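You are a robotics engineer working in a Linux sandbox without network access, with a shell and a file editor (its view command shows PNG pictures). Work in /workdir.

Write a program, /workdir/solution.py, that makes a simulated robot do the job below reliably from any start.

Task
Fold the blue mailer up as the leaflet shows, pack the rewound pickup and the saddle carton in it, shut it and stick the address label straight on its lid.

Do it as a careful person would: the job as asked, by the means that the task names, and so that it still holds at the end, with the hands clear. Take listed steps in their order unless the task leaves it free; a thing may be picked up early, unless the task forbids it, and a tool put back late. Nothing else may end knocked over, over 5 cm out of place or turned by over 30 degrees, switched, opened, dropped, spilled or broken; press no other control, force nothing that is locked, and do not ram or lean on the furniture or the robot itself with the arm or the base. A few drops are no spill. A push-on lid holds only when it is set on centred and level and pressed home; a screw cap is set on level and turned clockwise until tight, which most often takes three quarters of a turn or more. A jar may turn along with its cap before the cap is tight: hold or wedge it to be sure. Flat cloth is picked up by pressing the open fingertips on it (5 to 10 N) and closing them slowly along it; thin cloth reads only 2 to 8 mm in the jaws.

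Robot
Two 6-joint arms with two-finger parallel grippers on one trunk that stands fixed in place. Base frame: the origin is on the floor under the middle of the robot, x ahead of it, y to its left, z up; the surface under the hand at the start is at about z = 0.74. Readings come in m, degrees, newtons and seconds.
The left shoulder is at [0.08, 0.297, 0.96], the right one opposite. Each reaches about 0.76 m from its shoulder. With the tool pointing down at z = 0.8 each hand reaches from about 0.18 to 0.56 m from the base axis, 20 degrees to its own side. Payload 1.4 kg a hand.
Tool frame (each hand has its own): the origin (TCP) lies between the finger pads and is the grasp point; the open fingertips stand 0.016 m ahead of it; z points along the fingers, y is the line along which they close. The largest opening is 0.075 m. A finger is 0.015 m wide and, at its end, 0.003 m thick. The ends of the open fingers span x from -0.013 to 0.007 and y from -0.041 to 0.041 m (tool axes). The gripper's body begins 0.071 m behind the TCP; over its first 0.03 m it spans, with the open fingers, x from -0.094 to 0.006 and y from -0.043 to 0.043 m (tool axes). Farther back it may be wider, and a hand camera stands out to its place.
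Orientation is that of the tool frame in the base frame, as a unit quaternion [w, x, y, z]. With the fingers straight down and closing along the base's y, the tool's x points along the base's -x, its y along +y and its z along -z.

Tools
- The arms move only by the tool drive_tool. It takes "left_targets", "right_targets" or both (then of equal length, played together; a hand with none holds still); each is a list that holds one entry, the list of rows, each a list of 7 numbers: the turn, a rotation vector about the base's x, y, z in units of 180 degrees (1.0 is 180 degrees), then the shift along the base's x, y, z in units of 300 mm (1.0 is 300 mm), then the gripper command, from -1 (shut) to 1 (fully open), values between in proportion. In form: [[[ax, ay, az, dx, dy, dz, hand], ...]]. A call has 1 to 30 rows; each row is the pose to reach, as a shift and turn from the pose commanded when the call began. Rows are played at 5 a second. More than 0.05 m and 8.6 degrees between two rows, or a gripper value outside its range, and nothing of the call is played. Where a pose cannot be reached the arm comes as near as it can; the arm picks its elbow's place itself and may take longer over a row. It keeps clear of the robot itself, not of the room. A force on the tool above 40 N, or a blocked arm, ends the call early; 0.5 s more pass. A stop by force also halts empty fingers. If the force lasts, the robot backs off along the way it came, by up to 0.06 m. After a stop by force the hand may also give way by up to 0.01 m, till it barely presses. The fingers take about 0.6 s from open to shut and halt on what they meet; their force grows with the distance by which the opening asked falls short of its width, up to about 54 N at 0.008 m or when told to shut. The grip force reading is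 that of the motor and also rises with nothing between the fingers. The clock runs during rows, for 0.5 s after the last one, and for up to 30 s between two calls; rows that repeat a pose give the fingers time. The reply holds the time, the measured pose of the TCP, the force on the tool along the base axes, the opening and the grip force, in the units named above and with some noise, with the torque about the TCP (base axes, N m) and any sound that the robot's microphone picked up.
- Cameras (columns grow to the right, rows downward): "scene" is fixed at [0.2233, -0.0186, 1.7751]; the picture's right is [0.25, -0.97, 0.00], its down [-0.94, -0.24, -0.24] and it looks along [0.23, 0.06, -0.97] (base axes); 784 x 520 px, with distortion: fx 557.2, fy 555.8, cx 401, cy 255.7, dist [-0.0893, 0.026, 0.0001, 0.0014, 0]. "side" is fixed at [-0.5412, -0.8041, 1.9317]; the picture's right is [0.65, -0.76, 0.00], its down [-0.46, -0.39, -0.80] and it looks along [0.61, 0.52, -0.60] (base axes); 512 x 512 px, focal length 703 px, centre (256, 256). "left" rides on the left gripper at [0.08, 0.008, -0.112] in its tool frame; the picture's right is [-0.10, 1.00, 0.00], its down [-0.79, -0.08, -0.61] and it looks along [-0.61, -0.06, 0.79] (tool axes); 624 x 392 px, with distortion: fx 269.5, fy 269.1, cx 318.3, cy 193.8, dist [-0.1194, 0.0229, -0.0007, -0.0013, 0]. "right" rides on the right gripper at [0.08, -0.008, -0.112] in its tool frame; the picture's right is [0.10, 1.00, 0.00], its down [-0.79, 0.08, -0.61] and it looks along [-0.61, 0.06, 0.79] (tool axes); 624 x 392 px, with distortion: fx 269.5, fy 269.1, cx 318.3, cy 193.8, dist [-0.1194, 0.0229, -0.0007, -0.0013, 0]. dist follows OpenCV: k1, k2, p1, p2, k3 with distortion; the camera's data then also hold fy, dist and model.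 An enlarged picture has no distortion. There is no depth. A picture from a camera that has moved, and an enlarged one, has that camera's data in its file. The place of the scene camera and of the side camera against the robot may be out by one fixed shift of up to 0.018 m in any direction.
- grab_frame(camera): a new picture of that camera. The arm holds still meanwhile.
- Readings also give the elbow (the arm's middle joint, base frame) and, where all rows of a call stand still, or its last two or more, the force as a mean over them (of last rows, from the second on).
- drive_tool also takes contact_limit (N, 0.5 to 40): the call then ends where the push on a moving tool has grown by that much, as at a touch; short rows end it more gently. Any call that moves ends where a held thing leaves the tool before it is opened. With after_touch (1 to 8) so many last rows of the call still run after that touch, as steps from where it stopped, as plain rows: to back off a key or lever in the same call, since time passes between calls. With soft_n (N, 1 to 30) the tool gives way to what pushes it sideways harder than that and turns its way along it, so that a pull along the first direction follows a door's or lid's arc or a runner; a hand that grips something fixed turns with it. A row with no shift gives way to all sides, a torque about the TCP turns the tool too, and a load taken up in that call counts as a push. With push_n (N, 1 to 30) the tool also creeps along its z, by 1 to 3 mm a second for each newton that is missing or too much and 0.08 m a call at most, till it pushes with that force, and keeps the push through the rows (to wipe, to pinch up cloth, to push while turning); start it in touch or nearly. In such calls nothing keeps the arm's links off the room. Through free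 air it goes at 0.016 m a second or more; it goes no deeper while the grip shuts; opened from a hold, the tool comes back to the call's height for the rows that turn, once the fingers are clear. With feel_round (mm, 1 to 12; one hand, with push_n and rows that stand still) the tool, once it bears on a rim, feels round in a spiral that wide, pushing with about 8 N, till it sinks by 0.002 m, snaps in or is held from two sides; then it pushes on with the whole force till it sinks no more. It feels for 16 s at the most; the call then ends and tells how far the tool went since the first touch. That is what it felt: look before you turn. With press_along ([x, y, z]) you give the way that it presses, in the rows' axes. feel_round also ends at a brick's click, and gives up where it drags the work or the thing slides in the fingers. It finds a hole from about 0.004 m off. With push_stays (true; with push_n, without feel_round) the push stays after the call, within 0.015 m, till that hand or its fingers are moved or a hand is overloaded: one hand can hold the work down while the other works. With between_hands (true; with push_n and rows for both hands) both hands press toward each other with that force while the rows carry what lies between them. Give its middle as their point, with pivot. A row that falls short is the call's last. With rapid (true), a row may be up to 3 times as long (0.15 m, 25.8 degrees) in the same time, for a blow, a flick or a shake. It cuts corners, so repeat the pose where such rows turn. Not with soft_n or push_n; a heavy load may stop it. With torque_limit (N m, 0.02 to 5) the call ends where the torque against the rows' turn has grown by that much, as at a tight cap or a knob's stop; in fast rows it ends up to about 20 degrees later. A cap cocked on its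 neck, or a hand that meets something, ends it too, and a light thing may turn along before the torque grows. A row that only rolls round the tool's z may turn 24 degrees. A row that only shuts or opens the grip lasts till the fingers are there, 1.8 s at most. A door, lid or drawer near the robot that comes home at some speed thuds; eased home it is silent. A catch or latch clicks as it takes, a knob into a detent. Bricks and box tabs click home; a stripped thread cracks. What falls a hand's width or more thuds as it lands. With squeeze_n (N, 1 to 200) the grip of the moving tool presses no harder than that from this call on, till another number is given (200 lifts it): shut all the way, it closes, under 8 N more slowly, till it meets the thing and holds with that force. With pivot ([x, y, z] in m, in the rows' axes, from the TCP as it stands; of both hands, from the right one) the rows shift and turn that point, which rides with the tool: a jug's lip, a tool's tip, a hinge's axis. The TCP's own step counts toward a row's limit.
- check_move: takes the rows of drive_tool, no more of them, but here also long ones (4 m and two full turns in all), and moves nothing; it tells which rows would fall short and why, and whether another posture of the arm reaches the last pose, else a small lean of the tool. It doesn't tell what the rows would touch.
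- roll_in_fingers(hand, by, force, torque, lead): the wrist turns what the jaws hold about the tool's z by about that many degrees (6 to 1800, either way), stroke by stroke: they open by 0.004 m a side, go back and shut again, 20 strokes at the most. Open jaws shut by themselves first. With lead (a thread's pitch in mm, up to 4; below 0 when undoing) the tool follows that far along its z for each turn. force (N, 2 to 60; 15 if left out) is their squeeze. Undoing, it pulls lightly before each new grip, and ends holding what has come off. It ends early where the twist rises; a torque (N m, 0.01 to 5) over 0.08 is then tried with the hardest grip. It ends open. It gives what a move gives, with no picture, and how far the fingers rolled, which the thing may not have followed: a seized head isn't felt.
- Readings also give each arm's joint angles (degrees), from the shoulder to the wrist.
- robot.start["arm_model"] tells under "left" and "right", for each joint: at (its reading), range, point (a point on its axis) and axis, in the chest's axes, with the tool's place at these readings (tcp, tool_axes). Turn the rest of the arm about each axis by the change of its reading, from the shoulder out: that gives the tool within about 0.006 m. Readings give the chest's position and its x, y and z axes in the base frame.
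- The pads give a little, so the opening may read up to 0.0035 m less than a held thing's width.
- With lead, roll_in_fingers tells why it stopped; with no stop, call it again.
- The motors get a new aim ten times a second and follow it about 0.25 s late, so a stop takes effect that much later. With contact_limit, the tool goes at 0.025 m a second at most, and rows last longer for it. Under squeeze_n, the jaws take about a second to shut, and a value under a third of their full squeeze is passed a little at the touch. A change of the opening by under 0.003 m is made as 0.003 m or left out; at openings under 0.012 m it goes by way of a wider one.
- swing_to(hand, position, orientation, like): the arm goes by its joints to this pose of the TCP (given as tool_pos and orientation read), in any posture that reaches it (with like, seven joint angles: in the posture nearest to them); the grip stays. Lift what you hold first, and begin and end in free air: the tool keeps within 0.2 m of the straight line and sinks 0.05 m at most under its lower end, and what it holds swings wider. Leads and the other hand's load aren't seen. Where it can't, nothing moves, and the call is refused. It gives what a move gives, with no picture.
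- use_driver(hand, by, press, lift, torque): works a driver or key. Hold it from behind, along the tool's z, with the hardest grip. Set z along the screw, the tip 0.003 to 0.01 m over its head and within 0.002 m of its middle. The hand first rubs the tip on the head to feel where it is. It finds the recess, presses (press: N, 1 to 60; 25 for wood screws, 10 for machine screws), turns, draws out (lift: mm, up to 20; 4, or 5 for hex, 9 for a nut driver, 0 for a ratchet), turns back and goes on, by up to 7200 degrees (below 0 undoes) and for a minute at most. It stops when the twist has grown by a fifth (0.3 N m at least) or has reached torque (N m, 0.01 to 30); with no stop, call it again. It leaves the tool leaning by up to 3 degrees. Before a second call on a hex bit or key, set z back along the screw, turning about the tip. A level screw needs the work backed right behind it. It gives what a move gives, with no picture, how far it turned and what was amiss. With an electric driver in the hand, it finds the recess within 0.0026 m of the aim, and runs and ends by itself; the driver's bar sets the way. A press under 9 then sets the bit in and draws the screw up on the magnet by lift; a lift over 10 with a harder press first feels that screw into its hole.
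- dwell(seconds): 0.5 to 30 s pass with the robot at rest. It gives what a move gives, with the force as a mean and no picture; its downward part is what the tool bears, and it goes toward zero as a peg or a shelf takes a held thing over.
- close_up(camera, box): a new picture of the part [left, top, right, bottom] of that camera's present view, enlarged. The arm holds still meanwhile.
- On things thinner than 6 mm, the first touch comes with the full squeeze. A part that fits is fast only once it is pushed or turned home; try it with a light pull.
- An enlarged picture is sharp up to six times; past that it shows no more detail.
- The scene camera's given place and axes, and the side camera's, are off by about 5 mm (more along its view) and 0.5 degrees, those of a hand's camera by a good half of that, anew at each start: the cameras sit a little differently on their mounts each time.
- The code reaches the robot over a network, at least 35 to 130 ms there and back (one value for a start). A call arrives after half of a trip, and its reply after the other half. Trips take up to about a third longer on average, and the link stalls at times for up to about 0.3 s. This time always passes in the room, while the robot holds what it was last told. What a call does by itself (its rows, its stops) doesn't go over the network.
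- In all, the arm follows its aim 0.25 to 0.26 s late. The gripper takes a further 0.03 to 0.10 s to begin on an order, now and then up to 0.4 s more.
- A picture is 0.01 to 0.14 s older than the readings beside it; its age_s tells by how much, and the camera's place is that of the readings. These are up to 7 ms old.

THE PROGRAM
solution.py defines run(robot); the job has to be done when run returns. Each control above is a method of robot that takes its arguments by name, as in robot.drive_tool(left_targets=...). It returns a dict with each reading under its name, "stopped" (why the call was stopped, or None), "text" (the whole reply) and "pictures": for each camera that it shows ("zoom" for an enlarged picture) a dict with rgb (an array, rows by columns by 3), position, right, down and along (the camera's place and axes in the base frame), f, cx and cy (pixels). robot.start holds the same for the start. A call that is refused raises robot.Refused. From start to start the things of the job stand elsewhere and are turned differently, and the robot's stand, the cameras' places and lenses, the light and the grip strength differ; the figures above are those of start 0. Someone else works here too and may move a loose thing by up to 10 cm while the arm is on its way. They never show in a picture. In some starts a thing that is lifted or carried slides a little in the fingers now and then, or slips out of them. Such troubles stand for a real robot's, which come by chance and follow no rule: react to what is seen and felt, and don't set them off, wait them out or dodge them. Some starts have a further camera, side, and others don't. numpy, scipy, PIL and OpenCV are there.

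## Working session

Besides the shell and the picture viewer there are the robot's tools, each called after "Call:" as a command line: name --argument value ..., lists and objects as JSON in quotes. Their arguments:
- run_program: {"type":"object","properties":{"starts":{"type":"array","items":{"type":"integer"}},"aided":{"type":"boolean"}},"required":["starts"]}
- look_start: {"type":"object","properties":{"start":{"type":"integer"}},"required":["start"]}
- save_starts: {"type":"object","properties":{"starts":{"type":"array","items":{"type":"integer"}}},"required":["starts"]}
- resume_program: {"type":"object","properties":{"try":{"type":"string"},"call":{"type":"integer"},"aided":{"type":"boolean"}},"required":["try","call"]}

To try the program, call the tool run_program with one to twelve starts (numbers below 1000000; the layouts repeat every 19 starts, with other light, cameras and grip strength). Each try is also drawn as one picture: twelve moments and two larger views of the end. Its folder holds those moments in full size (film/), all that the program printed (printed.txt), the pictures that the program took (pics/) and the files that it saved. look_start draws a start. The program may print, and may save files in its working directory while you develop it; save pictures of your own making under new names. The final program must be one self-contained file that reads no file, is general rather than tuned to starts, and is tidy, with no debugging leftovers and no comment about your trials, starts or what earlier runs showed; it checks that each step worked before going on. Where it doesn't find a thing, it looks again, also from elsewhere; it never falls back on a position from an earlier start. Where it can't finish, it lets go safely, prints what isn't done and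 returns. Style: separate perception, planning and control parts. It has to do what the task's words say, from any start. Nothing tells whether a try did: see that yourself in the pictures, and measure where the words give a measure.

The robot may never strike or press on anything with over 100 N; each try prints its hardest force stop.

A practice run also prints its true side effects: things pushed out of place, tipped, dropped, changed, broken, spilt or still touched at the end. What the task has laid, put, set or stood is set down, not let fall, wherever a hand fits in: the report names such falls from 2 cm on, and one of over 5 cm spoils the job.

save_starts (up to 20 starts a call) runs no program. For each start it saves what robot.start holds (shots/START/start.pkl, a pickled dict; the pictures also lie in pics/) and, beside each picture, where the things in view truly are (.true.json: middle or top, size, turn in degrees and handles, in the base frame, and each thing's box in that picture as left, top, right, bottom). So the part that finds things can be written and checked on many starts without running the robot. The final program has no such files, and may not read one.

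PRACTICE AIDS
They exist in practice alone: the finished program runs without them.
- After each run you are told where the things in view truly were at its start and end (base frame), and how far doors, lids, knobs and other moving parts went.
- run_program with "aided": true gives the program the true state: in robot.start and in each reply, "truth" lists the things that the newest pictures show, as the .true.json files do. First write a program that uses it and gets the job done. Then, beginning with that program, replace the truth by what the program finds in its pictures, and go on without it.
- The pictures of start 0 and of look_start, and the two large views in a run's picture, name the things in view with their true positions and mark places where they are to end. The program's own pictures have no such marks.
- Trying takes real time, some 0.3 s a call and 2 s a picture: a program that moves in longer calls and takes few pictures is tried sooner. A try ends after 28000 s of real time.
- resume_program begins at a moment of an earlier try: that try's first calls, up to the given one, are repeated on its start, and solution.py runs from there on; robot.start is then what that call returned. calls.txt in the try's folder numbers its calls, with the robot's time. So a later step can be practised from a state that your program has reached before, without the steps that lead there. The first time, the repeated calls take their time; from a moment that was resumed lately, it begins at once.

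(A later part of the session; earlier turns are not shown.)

Call:
run_program --starts '[76,78,90,77,79,83,85,86,88,89]' --aided true

```text
start 76: the program ran to its end; ended at 1405 s after 627 calls; force stops 0; side effects: none; picture: runs/115_start76/film.png
truly, at the start (base frame, m): blue mailer middle [0.357, 0.103, 0.741], turned -51.0 degrees; rewound pickup middle [0.392, 0.374, 0.748], turned -167.0 degrees; blue mailer inside top [0.36, 0.105, 0.743], turned -51.0 degrees; saddle carton middle [0.595, 0.366, 0.748], turned 119.0 degrees; address label middle [0.498, -0.269, 0.815], turned -68.0 degrees; blue mailer left wall top middle [0.266, 0.215, 0.741], turned to -0.0 degrees (shut 90.0, open 0.0); blue mailer left back ear middle [0.354, 0.232, 0.741], turned to 0.0 degrees (shut 90.0, open 0.0); blue mailer left outer wall middle [0.286, 0.19, 0.741], turned to -0.0 degrees (shut 90.0, open 0.0); blue mailer left inner wall middle [0.246, 0.24, 0.741], turned to -0.0 degrees (shut 90.0, open 0.0); blue mailer front wall middle [0.295, 0.052, 0.741], turned to 0.0 degrees (shut 90.0, open 0.0); blue mailer right front ear middle [0.36, -0.027, 0.741], turned to -0.0 degrees (shut 90.0, open 0.0); blue mailer left lid wing middle [0.423, 0.276, 0.741], turned to 0.0 degrees (shut 90.0, open 0.0); blue mailer left front ear middle [0.231, 0.132, 0.741], turned to -0.0 degrees (shut 90.0, open 0.0); blue mailer back wall middle [0.42, 0.153, 0.741], turned to -0.0 degrees (shut 90.0, open 0.0); blue mailer right outer wall middle [0.428, 0.015, 0.741], turned to -0.0 degrees (shut 90.0, open 0.0); blue mailer right wall top middle [0.448, -0.01, 0.741], turned to -0.0 degrees (shut 90.0, open 0.0)
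truly, at the end (base frame, m): blue mailer middle [0.397, 0.03, 0.741], turned -74.0 degrees; rewound pickup middle [0.382, 0.024, 0.751], turned 105.0 degrees; blue mailer inside top [0.401, 0.031, 0.743], turned -74.0 degrees; saddle carton middle [0.421, 0.034, 0.751], turned 106.0 degrees; address label middle [0.406, 0.008, 0.799], turned -74.0 degrees; machine head middle [0.409, -0.445, 0.763], turned -96.0 degrees; machine head middle [0.41, -0.391, 0.763], turned -86.0 degrees; machine head middle [0.41, -0.495, 0.763], turned -87.0 degrees; machine head middle [0.41, -0.548, 0.763], turned -93.0 degrees; ukulele neck middle [0.31, -0.602, 0.767], turned -90.0 degrees; neck stand middle [0.31, -0.618, 0.748], turned -90.0 degrees; bush nut middle [0.395, -0.625, 0.752], turned -90.0 degrees; bush washer middle [0.433, -0.625, 0.757], turned -90.0 degrees; label feeder middle [0.538, -0.253, 0.777], turned -68.0 degrees; blue mailer left wall top middle [0.375, 0.107, 0.8], turned to 78.9 degrees (shut 90.0, open 0.0); blue mailer left outer wall middle [0.374, 0.11, 0.771], turned to 89.6 degrees (shut 90.0, open 0.0)
truly, parts that move: blue mailer left wall top turns from 90 (shut) to 0 (open) degrees: -0 at the start, -0 to 81.5 on the way, 78.9 at the end; blue mailer left back ear turns from 90 (shut) to 0 (open) degrees: 0 at the start, -7.2 to 146.1 on the way, 89.5 at the end; blue mailer left outer wall turns from 90 (shut) to 0 (open) degrees: -0 at the start, -0 to 90.5 on the way, 89.6 at the end; blue mailer left inner wall turns from 90 (shut) to 0 (open) degrees: -0 at the start, -0 to 110.4 on the way, 100.3 at the end; blue mailer front wall turns from 90 (shut) to 0 (open) degrees: 0 at the start, 0 to 139.3 on the way, 89.3 at the end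; blue mailer right front ear turns from 90 (shut) to 0 (open) degrees: -0 at the start, -9.3 to 158.3 on the way, 89.5 at the end; blue mailer left lid wing turns from 90 (shut) to 0 (open) degrees: 0 at the start, 0 to 147.2 on the way, 89 at the end; blue mailer left front ear turns from 90 (shut) to 0 (open) degrees: -0 at the start, -9.3 to 154.5 on the way, 89.5 at the end
[339] pack the carton: the carton was not where it had been.
[362] pack the pickup: the pickup was not where it had been.
get_ready:40 clear_table:48 raise_walls:116 fold_ears:237 roll_sides:329 pack:373 fold_flaps:570 shut_lid:597 label:624 finish:627 OK 1287s

start 78: the program ran to its end; ended at 1094 s after 454 calls; force stops 0; side effects: ret box lid is still touched; ret box right dust is still touched; picture: runs/115_start78/film.png
truly, at the start (base frame, m): blue mailer middle [0.294, 0.069, 0.741], turned -58.0 degrees; rewound pickup middle [0.482, 0.354, 0.748], turned -13.0 degrees; blue mailer inside top [0.297, 0.071, 0.743], turned -58.0 degrees; saddle carton middle [0.517, 0.279, 0.748], turned 140.0 degrees; address label middle [0.398, -0.275, 0.815], turned -72.0 degrees; blue mailer left lid wing middle [0.381, 0.232, 0.741], turned to 0.0 degrees (shut 90.0, open 0.0); blue mailer left back ear middle [0.307, 0.197, 0.741], turned to 0.0 degrees (shut 90.0, open 0.0); blue mailer right front ear middle [0.281, -0.06, 0.741], turned to -0.0 degrees (shut 90.0, open 0.0); blue mailer right outer wall middle [0.353, -0.027, 0.741], turned to -0.0 degrees (shut 90.0, open 0.0); blue mailer front wall middle [0.226, 0.026, 0.741], turned to 0.0 degrees (shut 90.0, open 0.0); blue mailer lid middle [0.43, 0.153, 0.741], turned to -0.0 degrees (shut 90.0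, open 0.0); blue mailer right wall top middle [0.371, -0.054, 0.741], turned to -0.0 degrees (shut 90.0, open 0.0); blue mailer tuck flap middle [0.493, 0.193, 0.741], turned to -0.0 degrees (shut 90.0, open 0.0); blue mailer right inner wall middle [0.387, -0.081, 0.741], turned to -0.0 degrees (shut 90.0, open 0.0); blue mailer back wall middle [0.363, 0.111, 0.741], turned to -0.0 degrees (shut 90.0, open 0.0); blue mailer left wall top middle [0.218, 0.192, 0.741], turned to -0.0 degrees (shut 90.0, open 0.0)
truly, at the end (base frame, m): blue mailer middle [0.435, 0.164, 0.742], turned -101.0 degrees; rewound pickup middle [0.482, 0.354, 0.748], turned -13.0 degrees; blue mailer inside top [0.438, 0.163, 0.743], turned -101.0 degrees; saddle carton middle [0.584, 0.303, 0.748], turned 137.0 degrees; address label middle [0.398, -0.275, 0.815], turned -72.0 degrees; blue mailer right lid wing middle [0.469, 0.062, 0.85], turned to 0.7 degrees (shut 90.0, open 0.0); blue mailer left inner wall middle [0.453, 0.254, 0.802], turned to 67.5 degrees (shut 90.0, open 0.0); blue mailer left wall top middle [0.458, 0.28, 0.791], turned to 43.3 degrees (shut 90.0, open 0.0); blue mailer left front ear middle [0.418, 0.25, 0.772], turned to 87.2 degrees (shut 90.0, open 0.0); blue mailer left lid wing middle [0.506, 0.245, 0.85], turned to 0.0 degrees (shut 90.0, open 0.0); blue mailer left outer wall middle [0.455, 0.263, 0.765], turned to 52.0 degrees (shut 90.0, open 0.0); blue mailer lid middle [0.488, 0.153, 0.849], turned to 1.8 degrees (shut 90.0, open 0.0); blue mailer left back ear middle [0.48, 0.238, 0.77], turned to 85.5 degrees (shut 90.0, open 0.0); blue mailer right back ear middle [0.448, 0.078, 0.77], turned to 85.5 degrees (shut 90.0, open 0.0); blue mailer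 tuck flap middle [0.488, 0.153, 0.925], turned to 0.8 degrees (shut 90.0, open 0.0); blue mailer front wall middle [0.38, 0.175, 0.77], turned to 81.2 degrees (shut 90.0, open 0.0)
truly, parts that move: blue mailer left lid wing turns from 90 (shut) to 0 (open) degrees: 0 at the start, 0 to 0 on the way, 0 at the end; blue mailer left back ear turns from 90 (shut) to 0 (open) degrees: 0 at the start, -4.6 to 145.7 on the way, 85.5 at the end; blue mailer right front ear turns from 90 (shut) to 0 (open) degrees: -0 at the start, -6.8 to 151.7 on the way, 88.3 at the end; blue mailer right outer wall turns from 90 (shut) to 0 (open) degrees: -0 at the start, -0.5 to 6.1 on the way, 0.6 at the end; blue mailer front wall turns from 90 (shut) to 0 (open) degrees: 0 at the start, 0 to 138.1 on the way, 81.2 at the end; blue mailer lid turns from 90 (shut) to 0 (open) degrees: -0 at the start, -0.3 to 2.3 on the way, 1.8 at the end; blue mailer right wall top turns from 90 (shut) to 0 (open) degrees: -0 at the start, -0 to 1.3 on the way, 0.6 at the end; blue mailer tuck flap turns from 90 (shut) to 0 (open) degrees: -0 at the start, -0.5 to 3.9 on the way, 0.8 at the end
get_ready:40 clear_table:48 raise_walls:144 fold_ears:263 FAILED roll_sides [454] Trouble('could not latch the left wall') 1072s

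start 90: the program ran to its end; ended at 901 s after 348 calls; force stops 0; side effects: none; picture: runs/115_start90/film.png
truly, at the start (base frame, m): blue mailer middle [0.235, -0.054, 0.741], turned -108.0 degrees; rewound pickup middle [0.215, 0.17, 0.748], turned -7.0 degrees; blue mailer inside top [0.239, -0.055, 0.743], turned -108.0 degrees; saddle carton middle [0.446, 0.203, 0.748], turned 12.0 degrees; address label middle [0.396, -0.363, 0.815], turned -69.0 degrees; blue mailer right lid wing middle [0.358, -0.192, 0.741], turned to 0.0 degrees (shut 90.0, open 0.0); blue mailer left inner wall middle [0.29, 0.114, 0.741], turned to -0.0 degrees (shut 90.0, open 0.0); blue mailer left wall top middle [0.28, 0.084, 0.741], turned to -0.0 degrees (shut 90.0, open 0.0); blue mailer left outer wall middle [0.27, 0.053, 0.741], turned to -0.0 degrees (shut 90.0, open 0.0); blue mailer lid middle [0.386, -0.103, 0.741], turned to -0.0 degrees (shut 90.0, open 0.0); blue mailer left back ear middle [0.342, 0.019, 0.741], turned to 0.0 degrees (shut 90.0, open 0.0); blue mailer right back ear middle [0.278, -0.176, 0.741], turned to 0.0 degrees (shut 90.0, open 0.0); blue mailer back wall middle [0.312, -0.079, 0.741], turned to -0.0 degrees (shut 90.0, open 0.0); blue mailer tuck flap middle [0.458, -0.127, 0.741], turned to -0.0 degrees (shut 90.0, open 0.0); blue mailer left front ear middle [0.192, 0.068, 0.741], turned to -0.0 degrees (shut 90.0, open 0.0); blue mailer left lid wing middle [0.416, -0.015, 0.741], turned to 0.0 degrees (shut 90.0, open 0.0)
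truly, at the end (base frame, m): blue mailer middle [0.403, 0.081, 0.741], turned -79.0 degrees; rewound pickup middle [0.583, 0.231, 0.748], turned 88.0 degrees; blue mailer inside top [0.406, 0.082, 0.743], turned -79.0 degrees; saddle carton middle [0.503, 0.157, 0.748], turned 0.0 degrees; address label middle [0.396, -0.363, 0.815], turned -69.0 degrees; label feeder middle [0.436, -0.348, 0.777], turned -69.0 degrees; machine head middle [0.309, -0.541, 0.763], turned -86.0 degrees; machine head middle [0.309, -0.595, 0.763], turned -96.0 degrees; blue mailer left lid wing middle [0.435, 0.183, 0.85], turned to 0.0 degrees (shut 90.0, open 0.0); machine head middle [0.309, -0.645, 0.763], turned -87.0 degrees; blue mailer left wall top middle [0.387, 0.16, 0.8], turned to 79.5 degrees (shut 90.0, open 0.0); blue mailer left outer wall middle [0.386, 0.163, 0.771], turned to 89.6 degrees (shut 90.0, open 0.0); blue mailer left front ear middle [0.358, 0.154, 0.769], turned to 89.4 degrees (shut 90.0, open 0.0); blue mailer left inner wall middle [0.387, 0.156, 0.773], turned to 99.7 degrees (shut 90.0, open 0.0); blue mailer left back ear middle [0.415, 0.165, 0.769], turned to 89.4 degrees (shut 90.0, open 0.0); machine head middle [0.309, -0.699, 0.763], turned -93.0 degrees
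truly, parts that move: blue mailer right lid wing turns from 90 (shut) to 0 (open) degrees: 0 at the start, -0.2 to 0.1 on the way, -0 at the end; blue mailer left inner wall turns from 90 (shut) to 0 (open) degrees: -0 at the start, -0 to 113.5 on the way, 99.7 at the end; blue mailer left wall top turns from 90 (shut) to 0 (open) degrees: -0 at the start, -0 to 80.8 on the way, 79.5 at the end; blue mailer left outer wall turns from 90 (shut) to 0 (open) degrees: -0 at the start, -0 to 90.5 on the way, 89.6 at the end; blue mailer lid turns from 90 (shut) to 0 (open) degrees: -0 at the start, -6.2 to 2.8 on the way, 0.7 at the end; blue mailer left back ear turns from 90 (shut) to 0 (open) degrees: 0 at the start, -4.5 to 144.6 on the way, 89.4 at the end; blue mailer right back ear turns from 90 (shut) to 0 (open) degrees: 0 at the start, -3.4 to 145 on the way, 89.4 at the end; blue mailer back wall turns from 90 (shut) to 0 (open) degrees: -0 at the start, -0.1 to 98.6 on the way, 89.3 at the end
[346] pack the carton: the carton was not where it had been.
get_ready:40 clear_table:56 raise_walls:127 fold_ears:248 roll_sides:337 FAILED pack [348] IndexError('list index out of range') 1475s

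start 77: the program ran to its end; ended at 1314 s after 547 calls; force stops 0; side effects: none; picture: runs/115_start77/film.png
truly, at the start (base frame, m): blue mailer middle [0.305, -0.059, 0.741], turned -92.0 degrees; rewound pickup middle [0.241, 0.216, 0.748], turned -56.0 degrees; blue mailer inside top [0.309, -0.059, 0.743], turned -92.0 degrees; saddle carton middle [0.501, 0.115, 0.748], turned 38.0 degrees; address label middle [0.454, -0.279, 0.815], turned -86.0 degrees; blue mailer right back ear middle [0.38, -0.164, 0.741], turned to 0.0 degrees (shut 90.0, open 0.0); blue mailer right outer wall middle [0.3, -0.171, 0.741], turned to -0.0 degrees (shut 90.0, open 0.0); blue mailer right wall top middle [0.299, -0.204, 0.741], turned to -0.0 degrees (shut 90.0, open 0.0); blue mailer right inner wall middle [0.298, -0.235, 0.741], turned to -0.0 degrees (shut 90.0, open 0.0); blue mailer right lid wing middle [0.461, -0.158, 0.741], turned to 0.0 degrees (shut 90.0, open 0.0); blue mailer left inner wall middle [0.312, 0.117, 0.741], turned to -0.0 degrees (shut 90.0, open 0.0); blue mailer back wall middle [0.385, -0.062, 0.741], turned to -0.0 degrees (shut 90.0, open 0.0); blue mailer left wall top middle [0.311, 0.086, 0.741], turned to -0.0 degrees (shut 90.0, open 0.0); blue mailer right front ear middle [0.222, -0.158, 0.741], turned to -0.0 degrees (shut 90.0, open 0.0); label feeder middle [0.497, -0.276, 0.777], turned -86.0 degrees; blue mailer left outer wall middle [0.309, 0.053, 0.741], turned to -0.0 degrees (shut 90.0, open 0.0)
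truly, at the end (base frame, m): blue mailer middle [0.385, 0.103, 0.741], turned -70.0 degrees; rewound pickup middle [0.373, 0.1, 0.751], turned -67.0 degrees; blue mailer inside top [0.389, 0.104, 0.743], turned -70.0 degrees; saddle carton middle [0.412, 0.11, 0.751], turned -70.0 degrees; address label middle [0.393, 0.08, 0.799], turned -70.0 degrees; machine head middle [0.309, -0.541, 0.763], turned -86.0 degrees; machine head middle [0.309, -0.595, 0.763], turned -96.0 degrees; blue mailer left wall top middle [0.357, 0.178, 0.8], turned to 77.8 degrees (shut 90.0, open 0.0); machine head middle [0.309, -0.645, 0.763], turned -87.0 degrees; label feeder middle [0.497, -0.276, 0.777], turned -86.0 degrees; blue mailer left outer wall middle [0.356, 0.181, 0.771], turned to 89.6 degrees (shut 90.0, open 0.0); blue mailer left back ear middle [0.384, 0.188, 0.769], turned to 89.5 degrees (shut 90.0, open 0.0); blue mailer left inner wall middle [0.358, 0.174, 0.773], turned to 101.4 degrees (shut 90.0, open 0.0); blue mailer left lid wing middle [0.361, 0.171, 0.776], turned to 89.0 degrees (shut 90.0, open 0.0); blue mailer left front ear middle [0.33, 0.168, 0.769], turned to 89.5 degrees (shut 90.0, open 0.0); machine head middle [0.309, -0.699, 0.763], turned -93.0 degrees
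truly, parts that move: blue mailer right back ear turns from 90 (shut) to 0 (open) degrees: 0 at the start, -2.9 to 151 on the way, 89.5 at the end; blue mailer right outer wall turns from 90 (shut) to 0 (open) degrees: -0 at the start, -0.1 to 90.4 on the way, 89.6 at the end; blue mailer right wall top turns from 90 (shut) to 0 (open) degrees: -0 at the start, -0 to 94.7 on the way, 82 at the end; blue mailer right inner wall turns from 90 (shut) to 0 (open) degrees: -0 at the start, -0 to 110.9 on the way, 97.2 at the end; blue mailer right lid wing turns from 90 (shut) to 0 (open) degrees: 0 at the start, -0.3 to 149.9 on the way, 89 at the end; blue mailer left inner wall turns from 90 (shut) to 0 (open) degrees: -0 at the start, -0 to 111 on the way, 101.4 at the end; blue mailer back wall turns from 90 (shut) to 0 (open) degrees: -0 at the start, -0 to 98.6 on the way, 91.3 at the end; blue mailer left wall top turns from 90 (shut) to 0 (open) degrees: -0 at the start, -0 to 79.8 on the way, 77.8 at the end
get_ready:40 clear_table:48 raise_walls:116 fold_ears:255 roll_sides:352 pack:372 fold_flaps:486 shut_lid:516 label:544 finish:547 OK 1264s

start 79: the program ran to its end; ended at 1414 s after 618 calls; force stops 0; side effects: none; picture: runs/115_start79/film.png
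truly, at the start (base frame, m): blue mailer middle [0.355, -0.138, 0.741], turned -66.0 degrees; rewound pickup middle [0.29, 0.15, 0.748], turned 126.0 degrees; blue mailer inside top [0.358, -0.136, 0.743], turned -66.0 degrees; saddle carton middle [0.476, 0.147, 0.748], turned 41.0 degrees; address label middle [0.341, -0.446, 0.815], turned -94.0 degrees; blue mailer left inner wall middle [0.282, 0.023, 0.741], turned to -0.0 degrees (shut 90.0, open 0.0); blue mailer right front ear middle [0.325, -0.263, 0.741], turned to -0.0 degrees (shut 90.0, open 0.0); blue mailer left wall top middle [0.295, -0.006, 0.741], turned to -0.0 degrees (shut 90.0, open 0.0); blue mailer front wall middle [0.282, -0.171, 0.741], turned to 0.0 degrees (shut 90.0, open 0.0); blue mailer right outer wall middle [0.401, -0.24, 0.741], turned to -0.0 degrees (shut 90.0, open 0.0); blue mailer left outer wall middle [0.309, -0.035, 0.741], turned to -0.0 degrees (shut 90.0, open 0.0); blue mailer right wall top middle [0.414, -0.27, 0.741], turned to -0.0 degrees (shut 90.0, open 0.0); blue mailer right inner wall middle [0.427, -0.298, 0.741], turned to -0.0 degrees (shut 90.0, open 0.0); blue mailer left front ear middle [0.241, -0.077, 0.741], turned to -0.0 degrees (shut 90.0, open 0.0); blue mailer left back ear middle [0.385, -0.012, 0.741], turned to 0.0 degrees (shut 90.0, open 0.0); blue mailer right back ear middle [0.469, -0.198, 0.741], turned to 0.0 degrees (shut 90.0, open 0.0)
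truly, at the end (base frame, m): blue mailer middle [0.417, 0.054, 0.741], turned -59.0 degrees; rewound pickup middle [0.406, 0.048, 0.751], turned 121.0 degrees; blue mailer inside top [0.42, 0.056, 0.743], turned -59.0 degrees; saddle carton middle [0.441, 0.068, 0.751], turned -59.0 degrees; address label middle [0.429, 0.034, 0.799], turned -60.0 degrees; label feeder middle [0.384, -0.45, 0.777], turned -94.0 degrees; machine head middle [0.359, -0.591, 0.763], turned -86.0 degrees; machine head middle [0.359, -0.645, 0.763], turned -96.0 degrees; machine head middle [0.359, -0.695, 0.763], turned -87.0 degrees; blue mailer left wall top middle [0.376, 0.123, 0.8], turned to 78.2 degrees (shut 90.0, open 0.0); blue mailer left back ear middle [0.4, 0.137, 0.769], turned to 89.5 degrees (shut 90.0, open 0.0); blue mailer left outer wall middle [0.374, 0.126, 0.771], turned to 89.6 degrees (shut 90.0, open 0.0); blue mailer left inner wall middle [0.378, 0.12, 0.773], turned to 101.0 degrees (shut 90.0, open 0.0); blue mailer left lid wing middle [0.381, 0.117, 0.776], turned to 89.0 degrees (shut 90.0, open 0.0); blue mailer left front ear middle [0.351, 0.108, 0.769], turned to 89.5 degrees (shut 90.0, open 0.0); machine head middle [0.359, -0.749, 0.763], turned -93.0 degrees
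truly, parts that move: blue mailer left inner wall turns from 90 (shut) to 0 (open) degrees: -0 at the start, -0 to 111.6 on the way, 101 at the end; blue mailer right front ear turns from 90 (shut) to 0 (open) degrees: -0 at the start, -11.2 to 150.4 on the way, 89.4 at the end; blue mailer left wall top turns from 90 (shut) to 0 (open) degrees: -0 at the start, -0 to 80.1 on the way, 78.2 at the end; blue mailer front wall turns from 90 (shut) to 0 (open) degrees: 0 at the start, 0 to 140.2 on the way, 89.2 at the end; blue mailer right outer wall turns from 90 (shut) to 0 (open) degrees: -0 at the start, -0.1 to 90.4 on the way, 89.6 at the end; blue mailer left outer wall turns from 90 (shut) to 0 (open) degrees: -0 at the start, -0 to 90.5 on the way, 89.6 at the end; blue mailer right wall top turns from 90 (shut) to 0 (open) degrees: -0 at the start, -0 to 93.7 on the way, 80.5 at the end; blue mailer right inner wall turns from 90 (shut) to 0 (open) degrees: -0 at the start, -0 to 111.4 on the way, 98.7 at the end
[484] fold the right wing: no place for the mailer where the card can be reached.
get_ready:52 clear_table:68 raise_walls:135 fold_ears:263 roll_sides:371 pack:408 fold_flaps:557 shut_lid:588 label:615 finish:618 OK 1430s

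start 83: the program ran to its end; ended at 1316 s after 555 calls; force stops 1, the hardest at 40 N; side effects: none; picture: runs/115_start83/film.png
truly, at the start (base frame, m): blue mailer middle [0.234, -0.015, 0.741], turned -70.0 degrees; rewound pickup middle [0.356, 0.325, 0.748], turned 11.0 degrees; blue mailer inside top [0.237, -0.014, 0.743], turned -70.0 degrees; saddle carton middle [0.481, 0.313, 0.748], turned -137.0 degrees; address label middle [0.423, -0.294, 0.815], turned -74.0 degrees; blue mailer back wall middle [0.31, 0.012, 0.741], turned to -0.0 degrees (shut 90.0, open 0.0); blue mailer right outer wall middle [0.272, -0.121, 0.741], turned to -0.0 degrees (shut 90.0, open 0.0); blue mailer right back ear middle [0.343, -0.085, 0.741], turned to 0.0 degrees (shut 90.0, open 0.0); blue mailer left lid wing middle [0.352, 0.127, 0.741], turned to 0.0 degrees (shut 90.0, open 0.0); blue mailer right wall top middle [0.283, -0.152, 0.741], turned to -0.0 degrees (shut 90.0, open 0.0); blue mailer front wall middle [0.158, -0.043, 0.741], turned to 0.0 degrees (shut 90.0, open 0.0); blue mailer right front ear middle [0.194, -0.139, 0.741], turned to -0.0 degrees (shut 90.0, open 0.0); blue mailer left back ear middle [0.273, 0.108, 0.741], turned to 0.0 degrees (shut 90.0, open 0.0); blue mailer right inner wall middle [0.294, -0.181, 0.741], turned to -0.0 degrees (shut 90.0, open 0.0); blue mailer lid middle [0.384, 0.039, 0.741], turned to -0.0 degrees (shut 90.0, open 0.0); blue mailer right lid wing middle [0.416, -0.048, 0.741], turned to 0.0 degrees (shut 90.0, open 0.0)
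truly, at the end (base frame, m): blue mailer middle [0.439, 0.081, 0.741], turned -74.0 degrees; rewound pickup middle [0.422, 0.075, 0.751], turned -75.0 degrees; blue mailer inside top [0.442, 0.082, 0.743], turned -74.0 degrees; saddle carton middle [0.463, 0.086, 0.751], turned 108.0 degrees; address label middle [0.447, 0.061, 0.799], turned -75.0 degrees; machine head middle [0.31, -0.441, 0.763], turned -86.0 degrees; machine head middle [0.309, -0.495, 0.763], turned -96.0 degrees; machine head middle [0.31, -0.545, 0.763], turned -87.0 degrees; machine head middle [0.31, -0.598, 0.763], turned -93.0 degrees; label feeder middle [0.464, -0.282, 0.777], turned -74.0 degrees; ukulele neck middle [0.21, -0.652, 0.767], turned -90.0 degrees; bush washer middle [0.333, -0.675, 0.757], turned -90.0 degrees; bush nut middle [0.295, -0.675, 0.752], turned -90.0 degrees; blue mailer left wall top middle [0.417, 0.158, 0.8], turned to 78.7 degrees (shut 90.0, open 0.0); neck stand middle [0.21, -0.668, 0.748], turned -90.0 degrees; blue mailer left outer wall middle [0.416, 0.161, 0.771], turned to 89.6 degrees (shut 90.0, open 0.0)
truly, parts that move: blue mailer back wall turns from 90 (shut) to 0 (open) degrees: -0 at the start, -0 to 98.6 on the way, 91.2 at the end; blue mailer right outer wall turns from 90 (shut) to 0 (open) degrees: -0 at the start, -0.4 to 90.4 on the way, 89.6 at the end; blue mailer right back ear turns from 90 (shut) to 0 (open) degrees: 0 at the start, -2.4 to 146.6 on the way, 89.5 at the end; blue mailer left lid wing turns from 90 (shut) to 0 (open) degrees: 0 at the start, -0.3 to 149.3 on the way, 89 at the end; blue mailer right wall top turns from 90 (shut) to 0 (open) degrees: -0 at the start, -0 to 91.6 on the way, 79.8 at the end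; blue mailer front wall turns from 90 (shut) to 0 (open) degrees: 0 at the start, 0 to 139.1 on the way, 89.3 at the end; blue mailer right front ear turns from 90 (shut) to 0 (open) degrees: -0 at the start, -8.9 to 147.9 on the way, 89.4 at the end; blue mailer left back ear turns from 90 (shut) to 0 (open) degrees: 0 at the start, -5.1 to 147.7 on the way, 89.5 at the end
[65] fold the back: the fingers missed the card.
get_ready:47 clear_table:47 raise_walls:141 fold_ears:268 roll_sides:360 pack:386 fold_flaps:501 shut_lid:524 label:552 finish:555 OK 2298s

start 85: the program ran to its end; ended at 1327 s after 566 calls; force stops 0; side effects: none; picture: runs/115_start85/film.png
truly, at the start (base frame, m): blue mailer middle [0.307, 0.011, 0.741], turned -108.0 degrees; rewound pickup middle [0.335, 0.272, 0.748], turned 177.0 degrees; blue mailer inside top [0.311, 0.01, 0.743], turned -108.0 degrees; saddle carton middle [0.468, 0.183, 0.748], turned 98.0 degrees; address label middle [0.476, -0.243, 0.815], turned -107.0 degrees; blue mailer right back ear middle [0.351, -0.11, 0.741], turned to 0.0 degrees (shut 90.0, open 0.0); blue mailer left outer wall middle [0.341, 0.118, 0.741], turned to -0.0 degrees (shut 90.0, open 0.0); blue mailer left front ear middle [0.263, 0.133, 0.741], turned to -0.0 degrees (shut 90.0, open 0.0); blue mailer right outer wall middle [0.273, -0.096, 0.741], turned to -0.0 degrees (shut 90.0, open 0.0); blue mailer left wall top middle [0.351, 0.149, 0.741], turned to -0.0 degrees (shut 90.0, open 0.0); blue mailer right wall top middle [0.263, -0.127, 0.741], turned to -0.0 degrees (shut 90.0, open 0.0); blue mailer left inner wall middle [0.36, 0.179, 0.741], turned to -0.0 degrees (shut 90.0, open 0.0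); blue mailer right inner wall middle [0.253, -0.157, 0.741], turned to -0.0 degrees (shut 90.0, open 0.0); blue mailer back wall middle [0.384, -0.013, 0.741], turned to -0.0 degrees (shut 90.0, open 0.0); blue mailer right lid wing middle [0.431, -0.126, 0.741], turned to 0.0 degrees (shut 90.0, open 0.0); blue mailer left back ear middle [0.413, 0.085, 0.741], turned to 0.0 degrees (shut 90.0, open 0.0)
truly, at the end (base frame, m): blue mailer middle [0.316, 0.138, 0.741], turned -80.0 degrees; rewound pickup middle [0.302, 0.134, 0.751], turned 102.0 degrees; blue mailer inside top [0.32, 0.139, 0.743], turned -80.0 degrees; saddle carton middle [0.342, 0.142, 0.751], turned 102.0 degrees; address label middle [0.322, 0.116, 0.799], turned -81.0 degrees; machine head middle [0.359, -0.491, 0.763], turned -86.0 degrees; machine head middle [0.359, -0.545, 0.763], turned -96.0 degrees; blue mailer left wall top middle [0.302, 0.217, 0.8], turned to 78.6 degrees (shut 90.0, open 0.0); machine head middle [0.359, -0.595, 0.763], turned -87.0 degrees; blue mailer left outer wall middle [0.302, 0.221, 0.771], turned to 89.6 degrees (shut 90.0, open 0.0); blue mailer left back ear middle [0.33, 0.222, 0.769], turned to 89.5 degrees (shut 90.0, open 0.0); blue mailer left lid wing middle [0.305, 0.21, 0.776], turned to 89.0 degrees (shut 90.0, open 0.0); blue mailer left inner wall middle [0.303, 0.214, 0.773], turned to 100.5 degrees (shut 90.0, open 0.0); blue mailer left front ear middle [0.274, 0.212, 0.769], turned to 89.5 degrees (shut 90.0, open 0.0); machine head middle [0.359, -0.649, 0.763], turned -93.0 degrees; blue mailer lid middle [0.316, 0.138, 0.797], turned to 91.4 degrees (shut 90.0, open 0.0)
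truly, parts that move: blue mailer right back ear turns from 90 (shut) to 0 (open) degrees: 0 at the start, -4.3 to 140.9 on the way, 89.5 at the end; blue mailer left outer wall turns from 90 (shut) to 0 (open) degrees: -0 at the start, -0.5 to 90.5 on the way, 89.6 at the end; blue mailer left front ear turns from 90 (shut) to 0 (open) degrees: -0 at the start, -11.4 to 155.9 on the way, 89.5 at the end; blue mailer right outer wall turns from 90 (shut) to 0 (open) degrees: -0 at the start, -1.3 to 90.4 on the way, 89.6 at the end; blue mailer left wall top turns from 90 (shut) to 0 (open) degrees: -0 at the start, -0 to 80.5 on the way, 78.6 at the end; blue mailer right wall top turns from 90 (shut) to 0 (open) degrees: -0 at the start, -0 to 94.1 on the way, 80.7 at the end; blue mailer left inner wall turns from 90 (shut) to 0 (open) degrees: -0 at the start, -0 to 110.6 on the way, 100.5 at the end; blue mailer right inner wall turns from 90 (shut) to 0 (open) degrees: -0 at the start, -0 to 108 on the way, 98.5 at the end
[503] shut the lid: no way to reach the card.
get_ready:47 clear_table:63 raise_walls:150 fold_ears:270 roll_sides:363 pack:386 fold_flaps:498 shut_lid:536 label:563 finish:566 OK 1196s

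start 86: the program ran to its end; ended at 1257 s after 549 calls; force stops 0; side effects: none; picture: runs/115_start86/film.png
truly, at the start (base frame, m): blue mailer middle [0.341, -0.142, 0.741], turned -83.0 degrees; rewound pickup middle [0.349, 0.169, 0.748], turned 118.0 degrees; blue mailer inside top [0.345, -0.142, 0.743], turned -83.0 degrees; saddle carton middle [0.472, 0.221, 0.748], turned 7.0 degrees; address label middle [0.416, -0.404, 0.815], turned -108.0 degrees; blue mailer left inner wall middle [0.32, 0.033, 0.741], turned to -0.0 degrees (shut 90.0, open 0.0); blue mailer left wall top middle [0.324, 0.002, 0.741], turned to -0.0 degrees (shut 90.0, open 0.0); blue mailer left outer wall middle [0.328, -0.03, 0.741], turned to -0.0 degrees (shut 90.0, open 0.0); blue mailer left front ear middle [0.251, -0.05, 0.741], turned to -0.0 degrees (shut 90.0, open 0.0); blue mailer right outer wall middle [0.355, -0.254, 0.741], turned to -0.0 degrees (shut 90.0, open 0.0); blue mailer right front ear middle [0.275, -0.253, 0.741], turned to -0.0 degrees (shut 90.0, open 0.0); blue mailer right wall top middle [0.358, -0.286, 0.741], turned to -0.0 degrees (shut 90.0, open 0.0); blue mailer left back ear middle [0.408, -0.031, 0.741], turned to 0.0 degrees (shut 90.0, open 0.0); blue mailer right inner wall middle [0.362, -0.317, 0.741], turned to -0.0 degrees (shut 90.0, open 0.0); blue mailer front wall middle [0.262, -0.152, 0.741], turned to 0.0 degrees (shut 90.0, open 0.0); blue mailer right back ear middle [0.432, -0.234, 0.741], turned to 0.0 degrees (shut 90.0, open 0.0)
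truly, at the end (base frame, m): blue mailer middle [0.31, 0.103, 0.741], turned -80.0 degrees; rewound pickup middle [0.295, 0.092, 0.751], turned 98.0 degrees; blue mailer inside top [0.314, 0.104, 0.743], turned -80.0 degrees; saddle carton middle [0.333, 0.103, 0.751], turned -80.0 degrees; address label middle [0.317, 0.081, 0.799], turned -81.0 degrees; label feeder middle [0.457, -0.417, 0.777], turned -108.0 degrees; machine head middle [0.359, -0.541, 0.763], turned -86.0 degrees; machine head middle [0.359, -0.595, 0.763], turned -96.0 degrees; blue mailer left wall top middle [0.297, 0.182, 0.8], turned to 79.5 degrees (shut 90.0, open 0.0); machine head middle [0.359, -0.645, 0.763], turned -87.0 degrees; blue mailer left outer wall middle [0.296, 0.185, 0.771], turned to 89.6 degrees (shut 90.0, open 0.0); blue mailer left back ear middle [0.325, 0.187, 0.769], turned to 89.5 degrees (shut 90.0, open 0.0); blue mailer left inner wall middle [0.298, 0.178, 0.773], turned to 99.6 degrees (shut 90.0, open 0.0); blue mailer left lid wing middle [0.299, 0.174, 0.776], turned to 89.0 degrees (shut 90.0, open 0.0); blue mailer left front ear middle [0.268, 0.177, 0.769], turned to 89.4 degrees (shut 90.0, open 0.0); machine head middle [0.359, -0.699, 0.763], turned -93.0 degrees
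truly, parts that move: blue mailer left inner wall turns from 90 (shut) to 0 (open) degrees: -0 at the start, -0 to 112.4 on the way, 99.6 at the end; blue mailer left wall top turns from 90 (shut) to 0 (open) degrees: -0 at the start, -0 to 81.7 on the way, 79.5 at the end; blue mailer left outer wall turns from 90 (shut) to 0 (open) degrees: -0 at the start, -0 to 90.5 on the way, 89.6 at the end; blue mailer left front ear turns from 90 (shut) to 0 (open) degrees: -0 at the start, -12.9 to 151.8 on the way, 89.4 at the end; blue mailer right outer wall turns from 90 (shut) to 0 (open) degrees: -0 at the start, -0.1 to 90.4 on the way, 89.6 at the end; blue mailer right front ear turns from 90 (shut) to 0 (open) degrees: -0 at the start, -12.9 to 152.7 on the way, 89.5 at the end; blue mailer right wall top turns from 90 (shut) to 0 (open) degrees: -0 at the start, -0.1 to 92.9 on the way, 79.8 at the end; blue mailer left back ear turns from 90 (shut) to 0 (open) degrees: 0 at the start, -5.2 to 143.8 on the way, 89.5 at the end
get_ready:40 clear_table:48 raise_walls:122 fold_ears:247 roll_sides:361 pack:381 fold_flaps:493 shut_lid:520 label:546 finish:549 OK 1212s

start 88: the program ran to its end; ended at 1386 s after 610 calls; force stops 0; side effects: none; picture: runs/115_start88/film.png
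truly, at the start (base frame, m): blue mailer middle [0.347, -0.047, 0.741], turned -111.0 degrees; rewound pickup middle [0.39, 0.183, 0.748], turned 9.0 degrees; blue mailer inside top [0.35, -0.048, 0.743], turned -111.0 degrees; saddle carton middle [0.258, 0.172, 0.748], turned 164.0 degrees; address label middle [0.451, -0.28, 0.815], turned -110.0 degrees; blue mailer right back ear middle [0.384, -0.17, 0.741], turned to 0.0 degrees (shut 90.0, open 0.0); blue mailer right wall top middle [0.295, -0.182, 0.741], turned to 0.0 degrees (shut 90.0, open 0.0); blue mailer right outer wall middle [0.306, -0.152, 0.741], turned to 0.0 degrees (shut 90.0, open 0.0); blue mailer right inner wall middle [0.284, -0.211, 0.741], turned to 0.0 degrees (shut 90.0, open 0.0); blue mailer left inner wall middle [0.41, 0.118, 0.741], turned to 0.0 degrees (shut 90.0, open 0.0); blue mailer left wall top middle [0.398, 0.089, 0.741], turned to 0.0 degrees (shut 90.0, open 0.0); blue mailer left front ear middle [0.309, 0.077, 0.742], turned to -0.0 degrees (shut 90.0, open 0.0); blue mailer left outer wall middle [0.387, 0.059, 0.741], turned to -0.0 degrees (shut 90.0, open 0.0); blue mailer right lid wing middle [0.463, -0.191, 0.741], turned to 0.0 degrees (shut 90.0, open 0.0); blue mailer right front ear middle [0.236, -0.114, 0.741], turned to -0.0 degrees (shut 90.0, open 0.0); label feeder middle [0.491, -0.295, 0.777], turned -110.0 degrees
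truly, at the end (base frame, m): blue mailer middle [0.332, 0.083, 0.741], turned -60.0 degrees; rewound pickup middle [0.316, 0.073, 0.751], turned -59.0 degrees; blue mailer inside top [0.335, 0.085, 0.743], turned -60.0 degrees; saddle carton middle [0.354, 0.093, 0.751], turned 117.0 degrees; address label middle [0.344, 0.065, 0.799], turned -61.0 degrees; machine head middle [0.359, -0.541, 0.763], turned -86.0 degrees; machine head middle [0.359, -0.595, 0.763], turned -96.0 degrees; label feeder middle [0.491, -0.295, 0.777], turned -110.0 degrees; blue mailer left wall top middle [0.292, 0.153, 0.8], turned to 78.2 degrees (shut 90.0, open 0.0); machine head middle [0.359, -0.645, 0.763], turned -87.0 degrees; blue mailer left back ear middle [0.317, 0.167, 0.769], turned to 89.5 degrees (shut 90.0, open 0.0); blue mailer left outer wall middle [0.29, 0.156, 0.771], turned to 89.6 degrees (shut 90.0, open 0.0); blue mailer left inner wall middle [0.294, 0.15, 0.773], turned to 101.0 degrees (shut 90.0, open 0.0); blue mailer left lid wing middle [0.297, 0.147, 0.776], turned to 89.0 degrees (shut 90.0, open 0.0); blue mailer left front ear middle [0.267, 0.138, 0.769], turned to 89.5 degrees (shut 90.0, open 0.0); machine head middle [0.359, -0.699, 0.763], turned -93.0 degrees
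truly, parts that move: blue mailer right back ear turns from 90 (shut) to 0 (open) degrees: 0 at the start, -2.6 to 148.2 on the way, 89.5 at the end; blue mailer right wall top turns from 90 (shut) to 0 (open) degrees: 0 at the start, 0 to 93.8 on the way, 80.6 at the end; blue mailer right outer wall turns from 90 (shut) to 0 (open) degrees: 0 at the start, -1.1 to 90.4 on the way, 89.6 at the end; blue mailer right inner wall turns from 90 (shut) to 0 (open) degrees: 0 at the start, 0 to 111.8 on the way, 98.5 at the end; blue mailer left inner wall turns from 90 (shut) to 0 (open) degrees: 0 at the start, 0 to 111.9 on the way, 101 at the end; blue mailer left wall top turns from 90 (shut) to 0 (open) degrees: 0 at the start, 0 to 80.3 on the way, 78.2 at the end; blue mailer left front ear turns from 90 (shut) to 0 (open) degrees: -0 at the start, -11.3 to 152.3 on the way, 89.5 at the end; blue mailer left outer wall turns from 90 (shut) to 0 (open) degrees: -0 at the start, -0 to 90.4 on the way, 89.6 at the end
[35] calibrate: the blank was not seen often enough.
[435] pack the pickup: the pickup was not where it had been.
get_ready:70 clear_table:86 raise_walls:158 fold_ears:304 roll_sides:406 pack:453 fold_flaps:559 shut_lid:580 label:607 finish:610 OK 1359s

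start 89: the program ran to its end; ended at 1209 s after 531 calls; force stops 0; side effects: none; picture: runs/115_start89/film.png
truly, at the start (base frame, m): blue mailer middle [0.339, -0.041, 0.741], turned -117.0 degrees; rewound pickup middle [0.551, 0.029, 0.748], turned 177.0 degrees; blue mailer inside top [0.343, -0.042, 0.743], turned -117.0 degrees; saddle carton middle [0.54, 0.128, 0.748], turned 42.0 degrees; address label middle [0.531, -0.35, 0.815], turned -70.0 degrees; blue mailer left front ear middle [0.315, 0.086, 0.741], turned to -0.0 degrees (shut 90.0, open 0.0); blue mailer left outer wall middle [0.39, 0.06, 0.741], turned to -0.0 degrees (shut 90.0, open 0.0); blue mailer left wall top middle [0.405, 0.088, 0.741], turned to -0.0 degrees (shut 90.0, open 0.0); blue mailer left inner wall middle [0.419, 0.117, 0.741], turned to -0.0 degrees (shut 90.0, open 0.0); blue mailer front wall middle [0.268, -0.004, 0.741], turned to 0.0 degrees (shut 90.0, open 0.0); blue mailer left back ear middle [0.456, 0.015, 0.741], turned to 0.0 degrees (shut 90.0, open 0.0); blue mailer right wall top middle [0.274, -0.17, 0.741], turned to -0.0 degrees (shut 90.0, open 0.0); blue mailer right outer wall middle [0.288, -0.141, 0.741], turned to -0.0 degrees (shut 90.0, open 0.0); blue mailer right inner wall middle [0.259, -0.198, 0.741], turned to -0.0 degrees (shut 90.0, open 0.0); blue mailer right back ear middle [0.363, -0.168, 0.741], turned to 0.0 degrees (shut 90.0, open 0.0); blue mailer right front ear middle [0.222, -0.096, 0.741], turned to -0.0 degrees (shut 90.0, open 0.0)
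truly, at the end (base frame, m): blue mailer middle [0.324, 0.08, 0.741], turned -91.0 degrees; rewound pickup middle [0.311, 0.077, 0.751], turned 88.0 degrees; blue mailer inside top [0.328, 0.08, 0.743], turned -91.0 degrees; saddle carton middle [0.352, 0.075, 0.751], turned -91.0 degrees; address label middle [0.325, 0.059, 0.799], turned -92.0 degrees; machine head middle [0.409, -0.591, 0.763], turned -86.0 degrees; blue mailer left wall top middle [0.326, 0.16, 0.8], turned to 78.4 degrees (shut 90.0, open 0.0); machine head middle [0.409, -0.645, 0.763], turned -96.0 degrees; blue mailer left outer wall middle [0.326, 0.163, 0.771], turned to 89.6 degrees (shut 90.0, open 0.0); blue mailer left front ear middle [0.297, 0.161, 0.769], turned to 89.5 degrees (shut 90.0, open 0.0); blue mailer left inner wall middle [0.326, 0.156, 0.773], turned to 100.8 degrees (shut 90.0, open 0.0); blue mailer left lid wing middle [0.327, 0.152, 0.776], turned to 90.8 degrees (shut 90.0, open 0.0); blue mailer left back ear middle [0.354, 0.159, 0.769], turned to 89.5 degrees (shut 90.0, open 0.0); label feeder middle [0.572, -0.335, 0.777], turned -70.0 degrees; machine head middle [0.409, -0.695, 0.763], turned -87.0 degrees; blue mailer lid middle [0.325, 0.08, 0.797], turned to 91.5 degrees (shut 90.0, open 0.0)
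truly, parts that move: blue mailer left front ear turns from 90 (shut) to 0 (open) degrees: -0 at the start, -8.4 to 155.4 on the way, 89.5 at the end; blue mailer left outer wall turns from 90 (shut) to 0 (open) degrees: -0 at the start, -0 to 90.5 on the way, 89.6 at the end; blue mailer left wall top turns from 90 (shut) to 0 (open) degrees: -0 at the start, -0 to 80.2 on the way, 78.4 at the end; blue mailer left inner wall turns from 90 (shut) to 0 (open) degrees: -0 at the start, -0 to 111.4 on the way, 100.8 at the end; blue mailer front wall turns from 90 (shut) to 0 (open) degrees: 0 at the start, 0 to 138.9 on the way, 89.3 at the end; blue mailer left back ear turns from 90 (shut) to 0 (open) degrees: 0 at the start, -5.7 to 146.4 on the way, 89.5 at the end; blue mailer right wall top turns from 90 (shut) to 0 (open) degrees: -0 at the start, -0 to 89.2 on the way, 80.1 at the end; blue mailer right outer wall turns from 90 (shut) to 0 (open) degrees: -0 at the start, -1.1 to 90.5 on the way, 89.6 at the end
get_ready:40 clear_table:56 raise_walls:126 fold_ears:256 roll_sides:341 pack:362 fold_flaps:471 shut_lid:501 label:528 finish:531 OK 1135s
```

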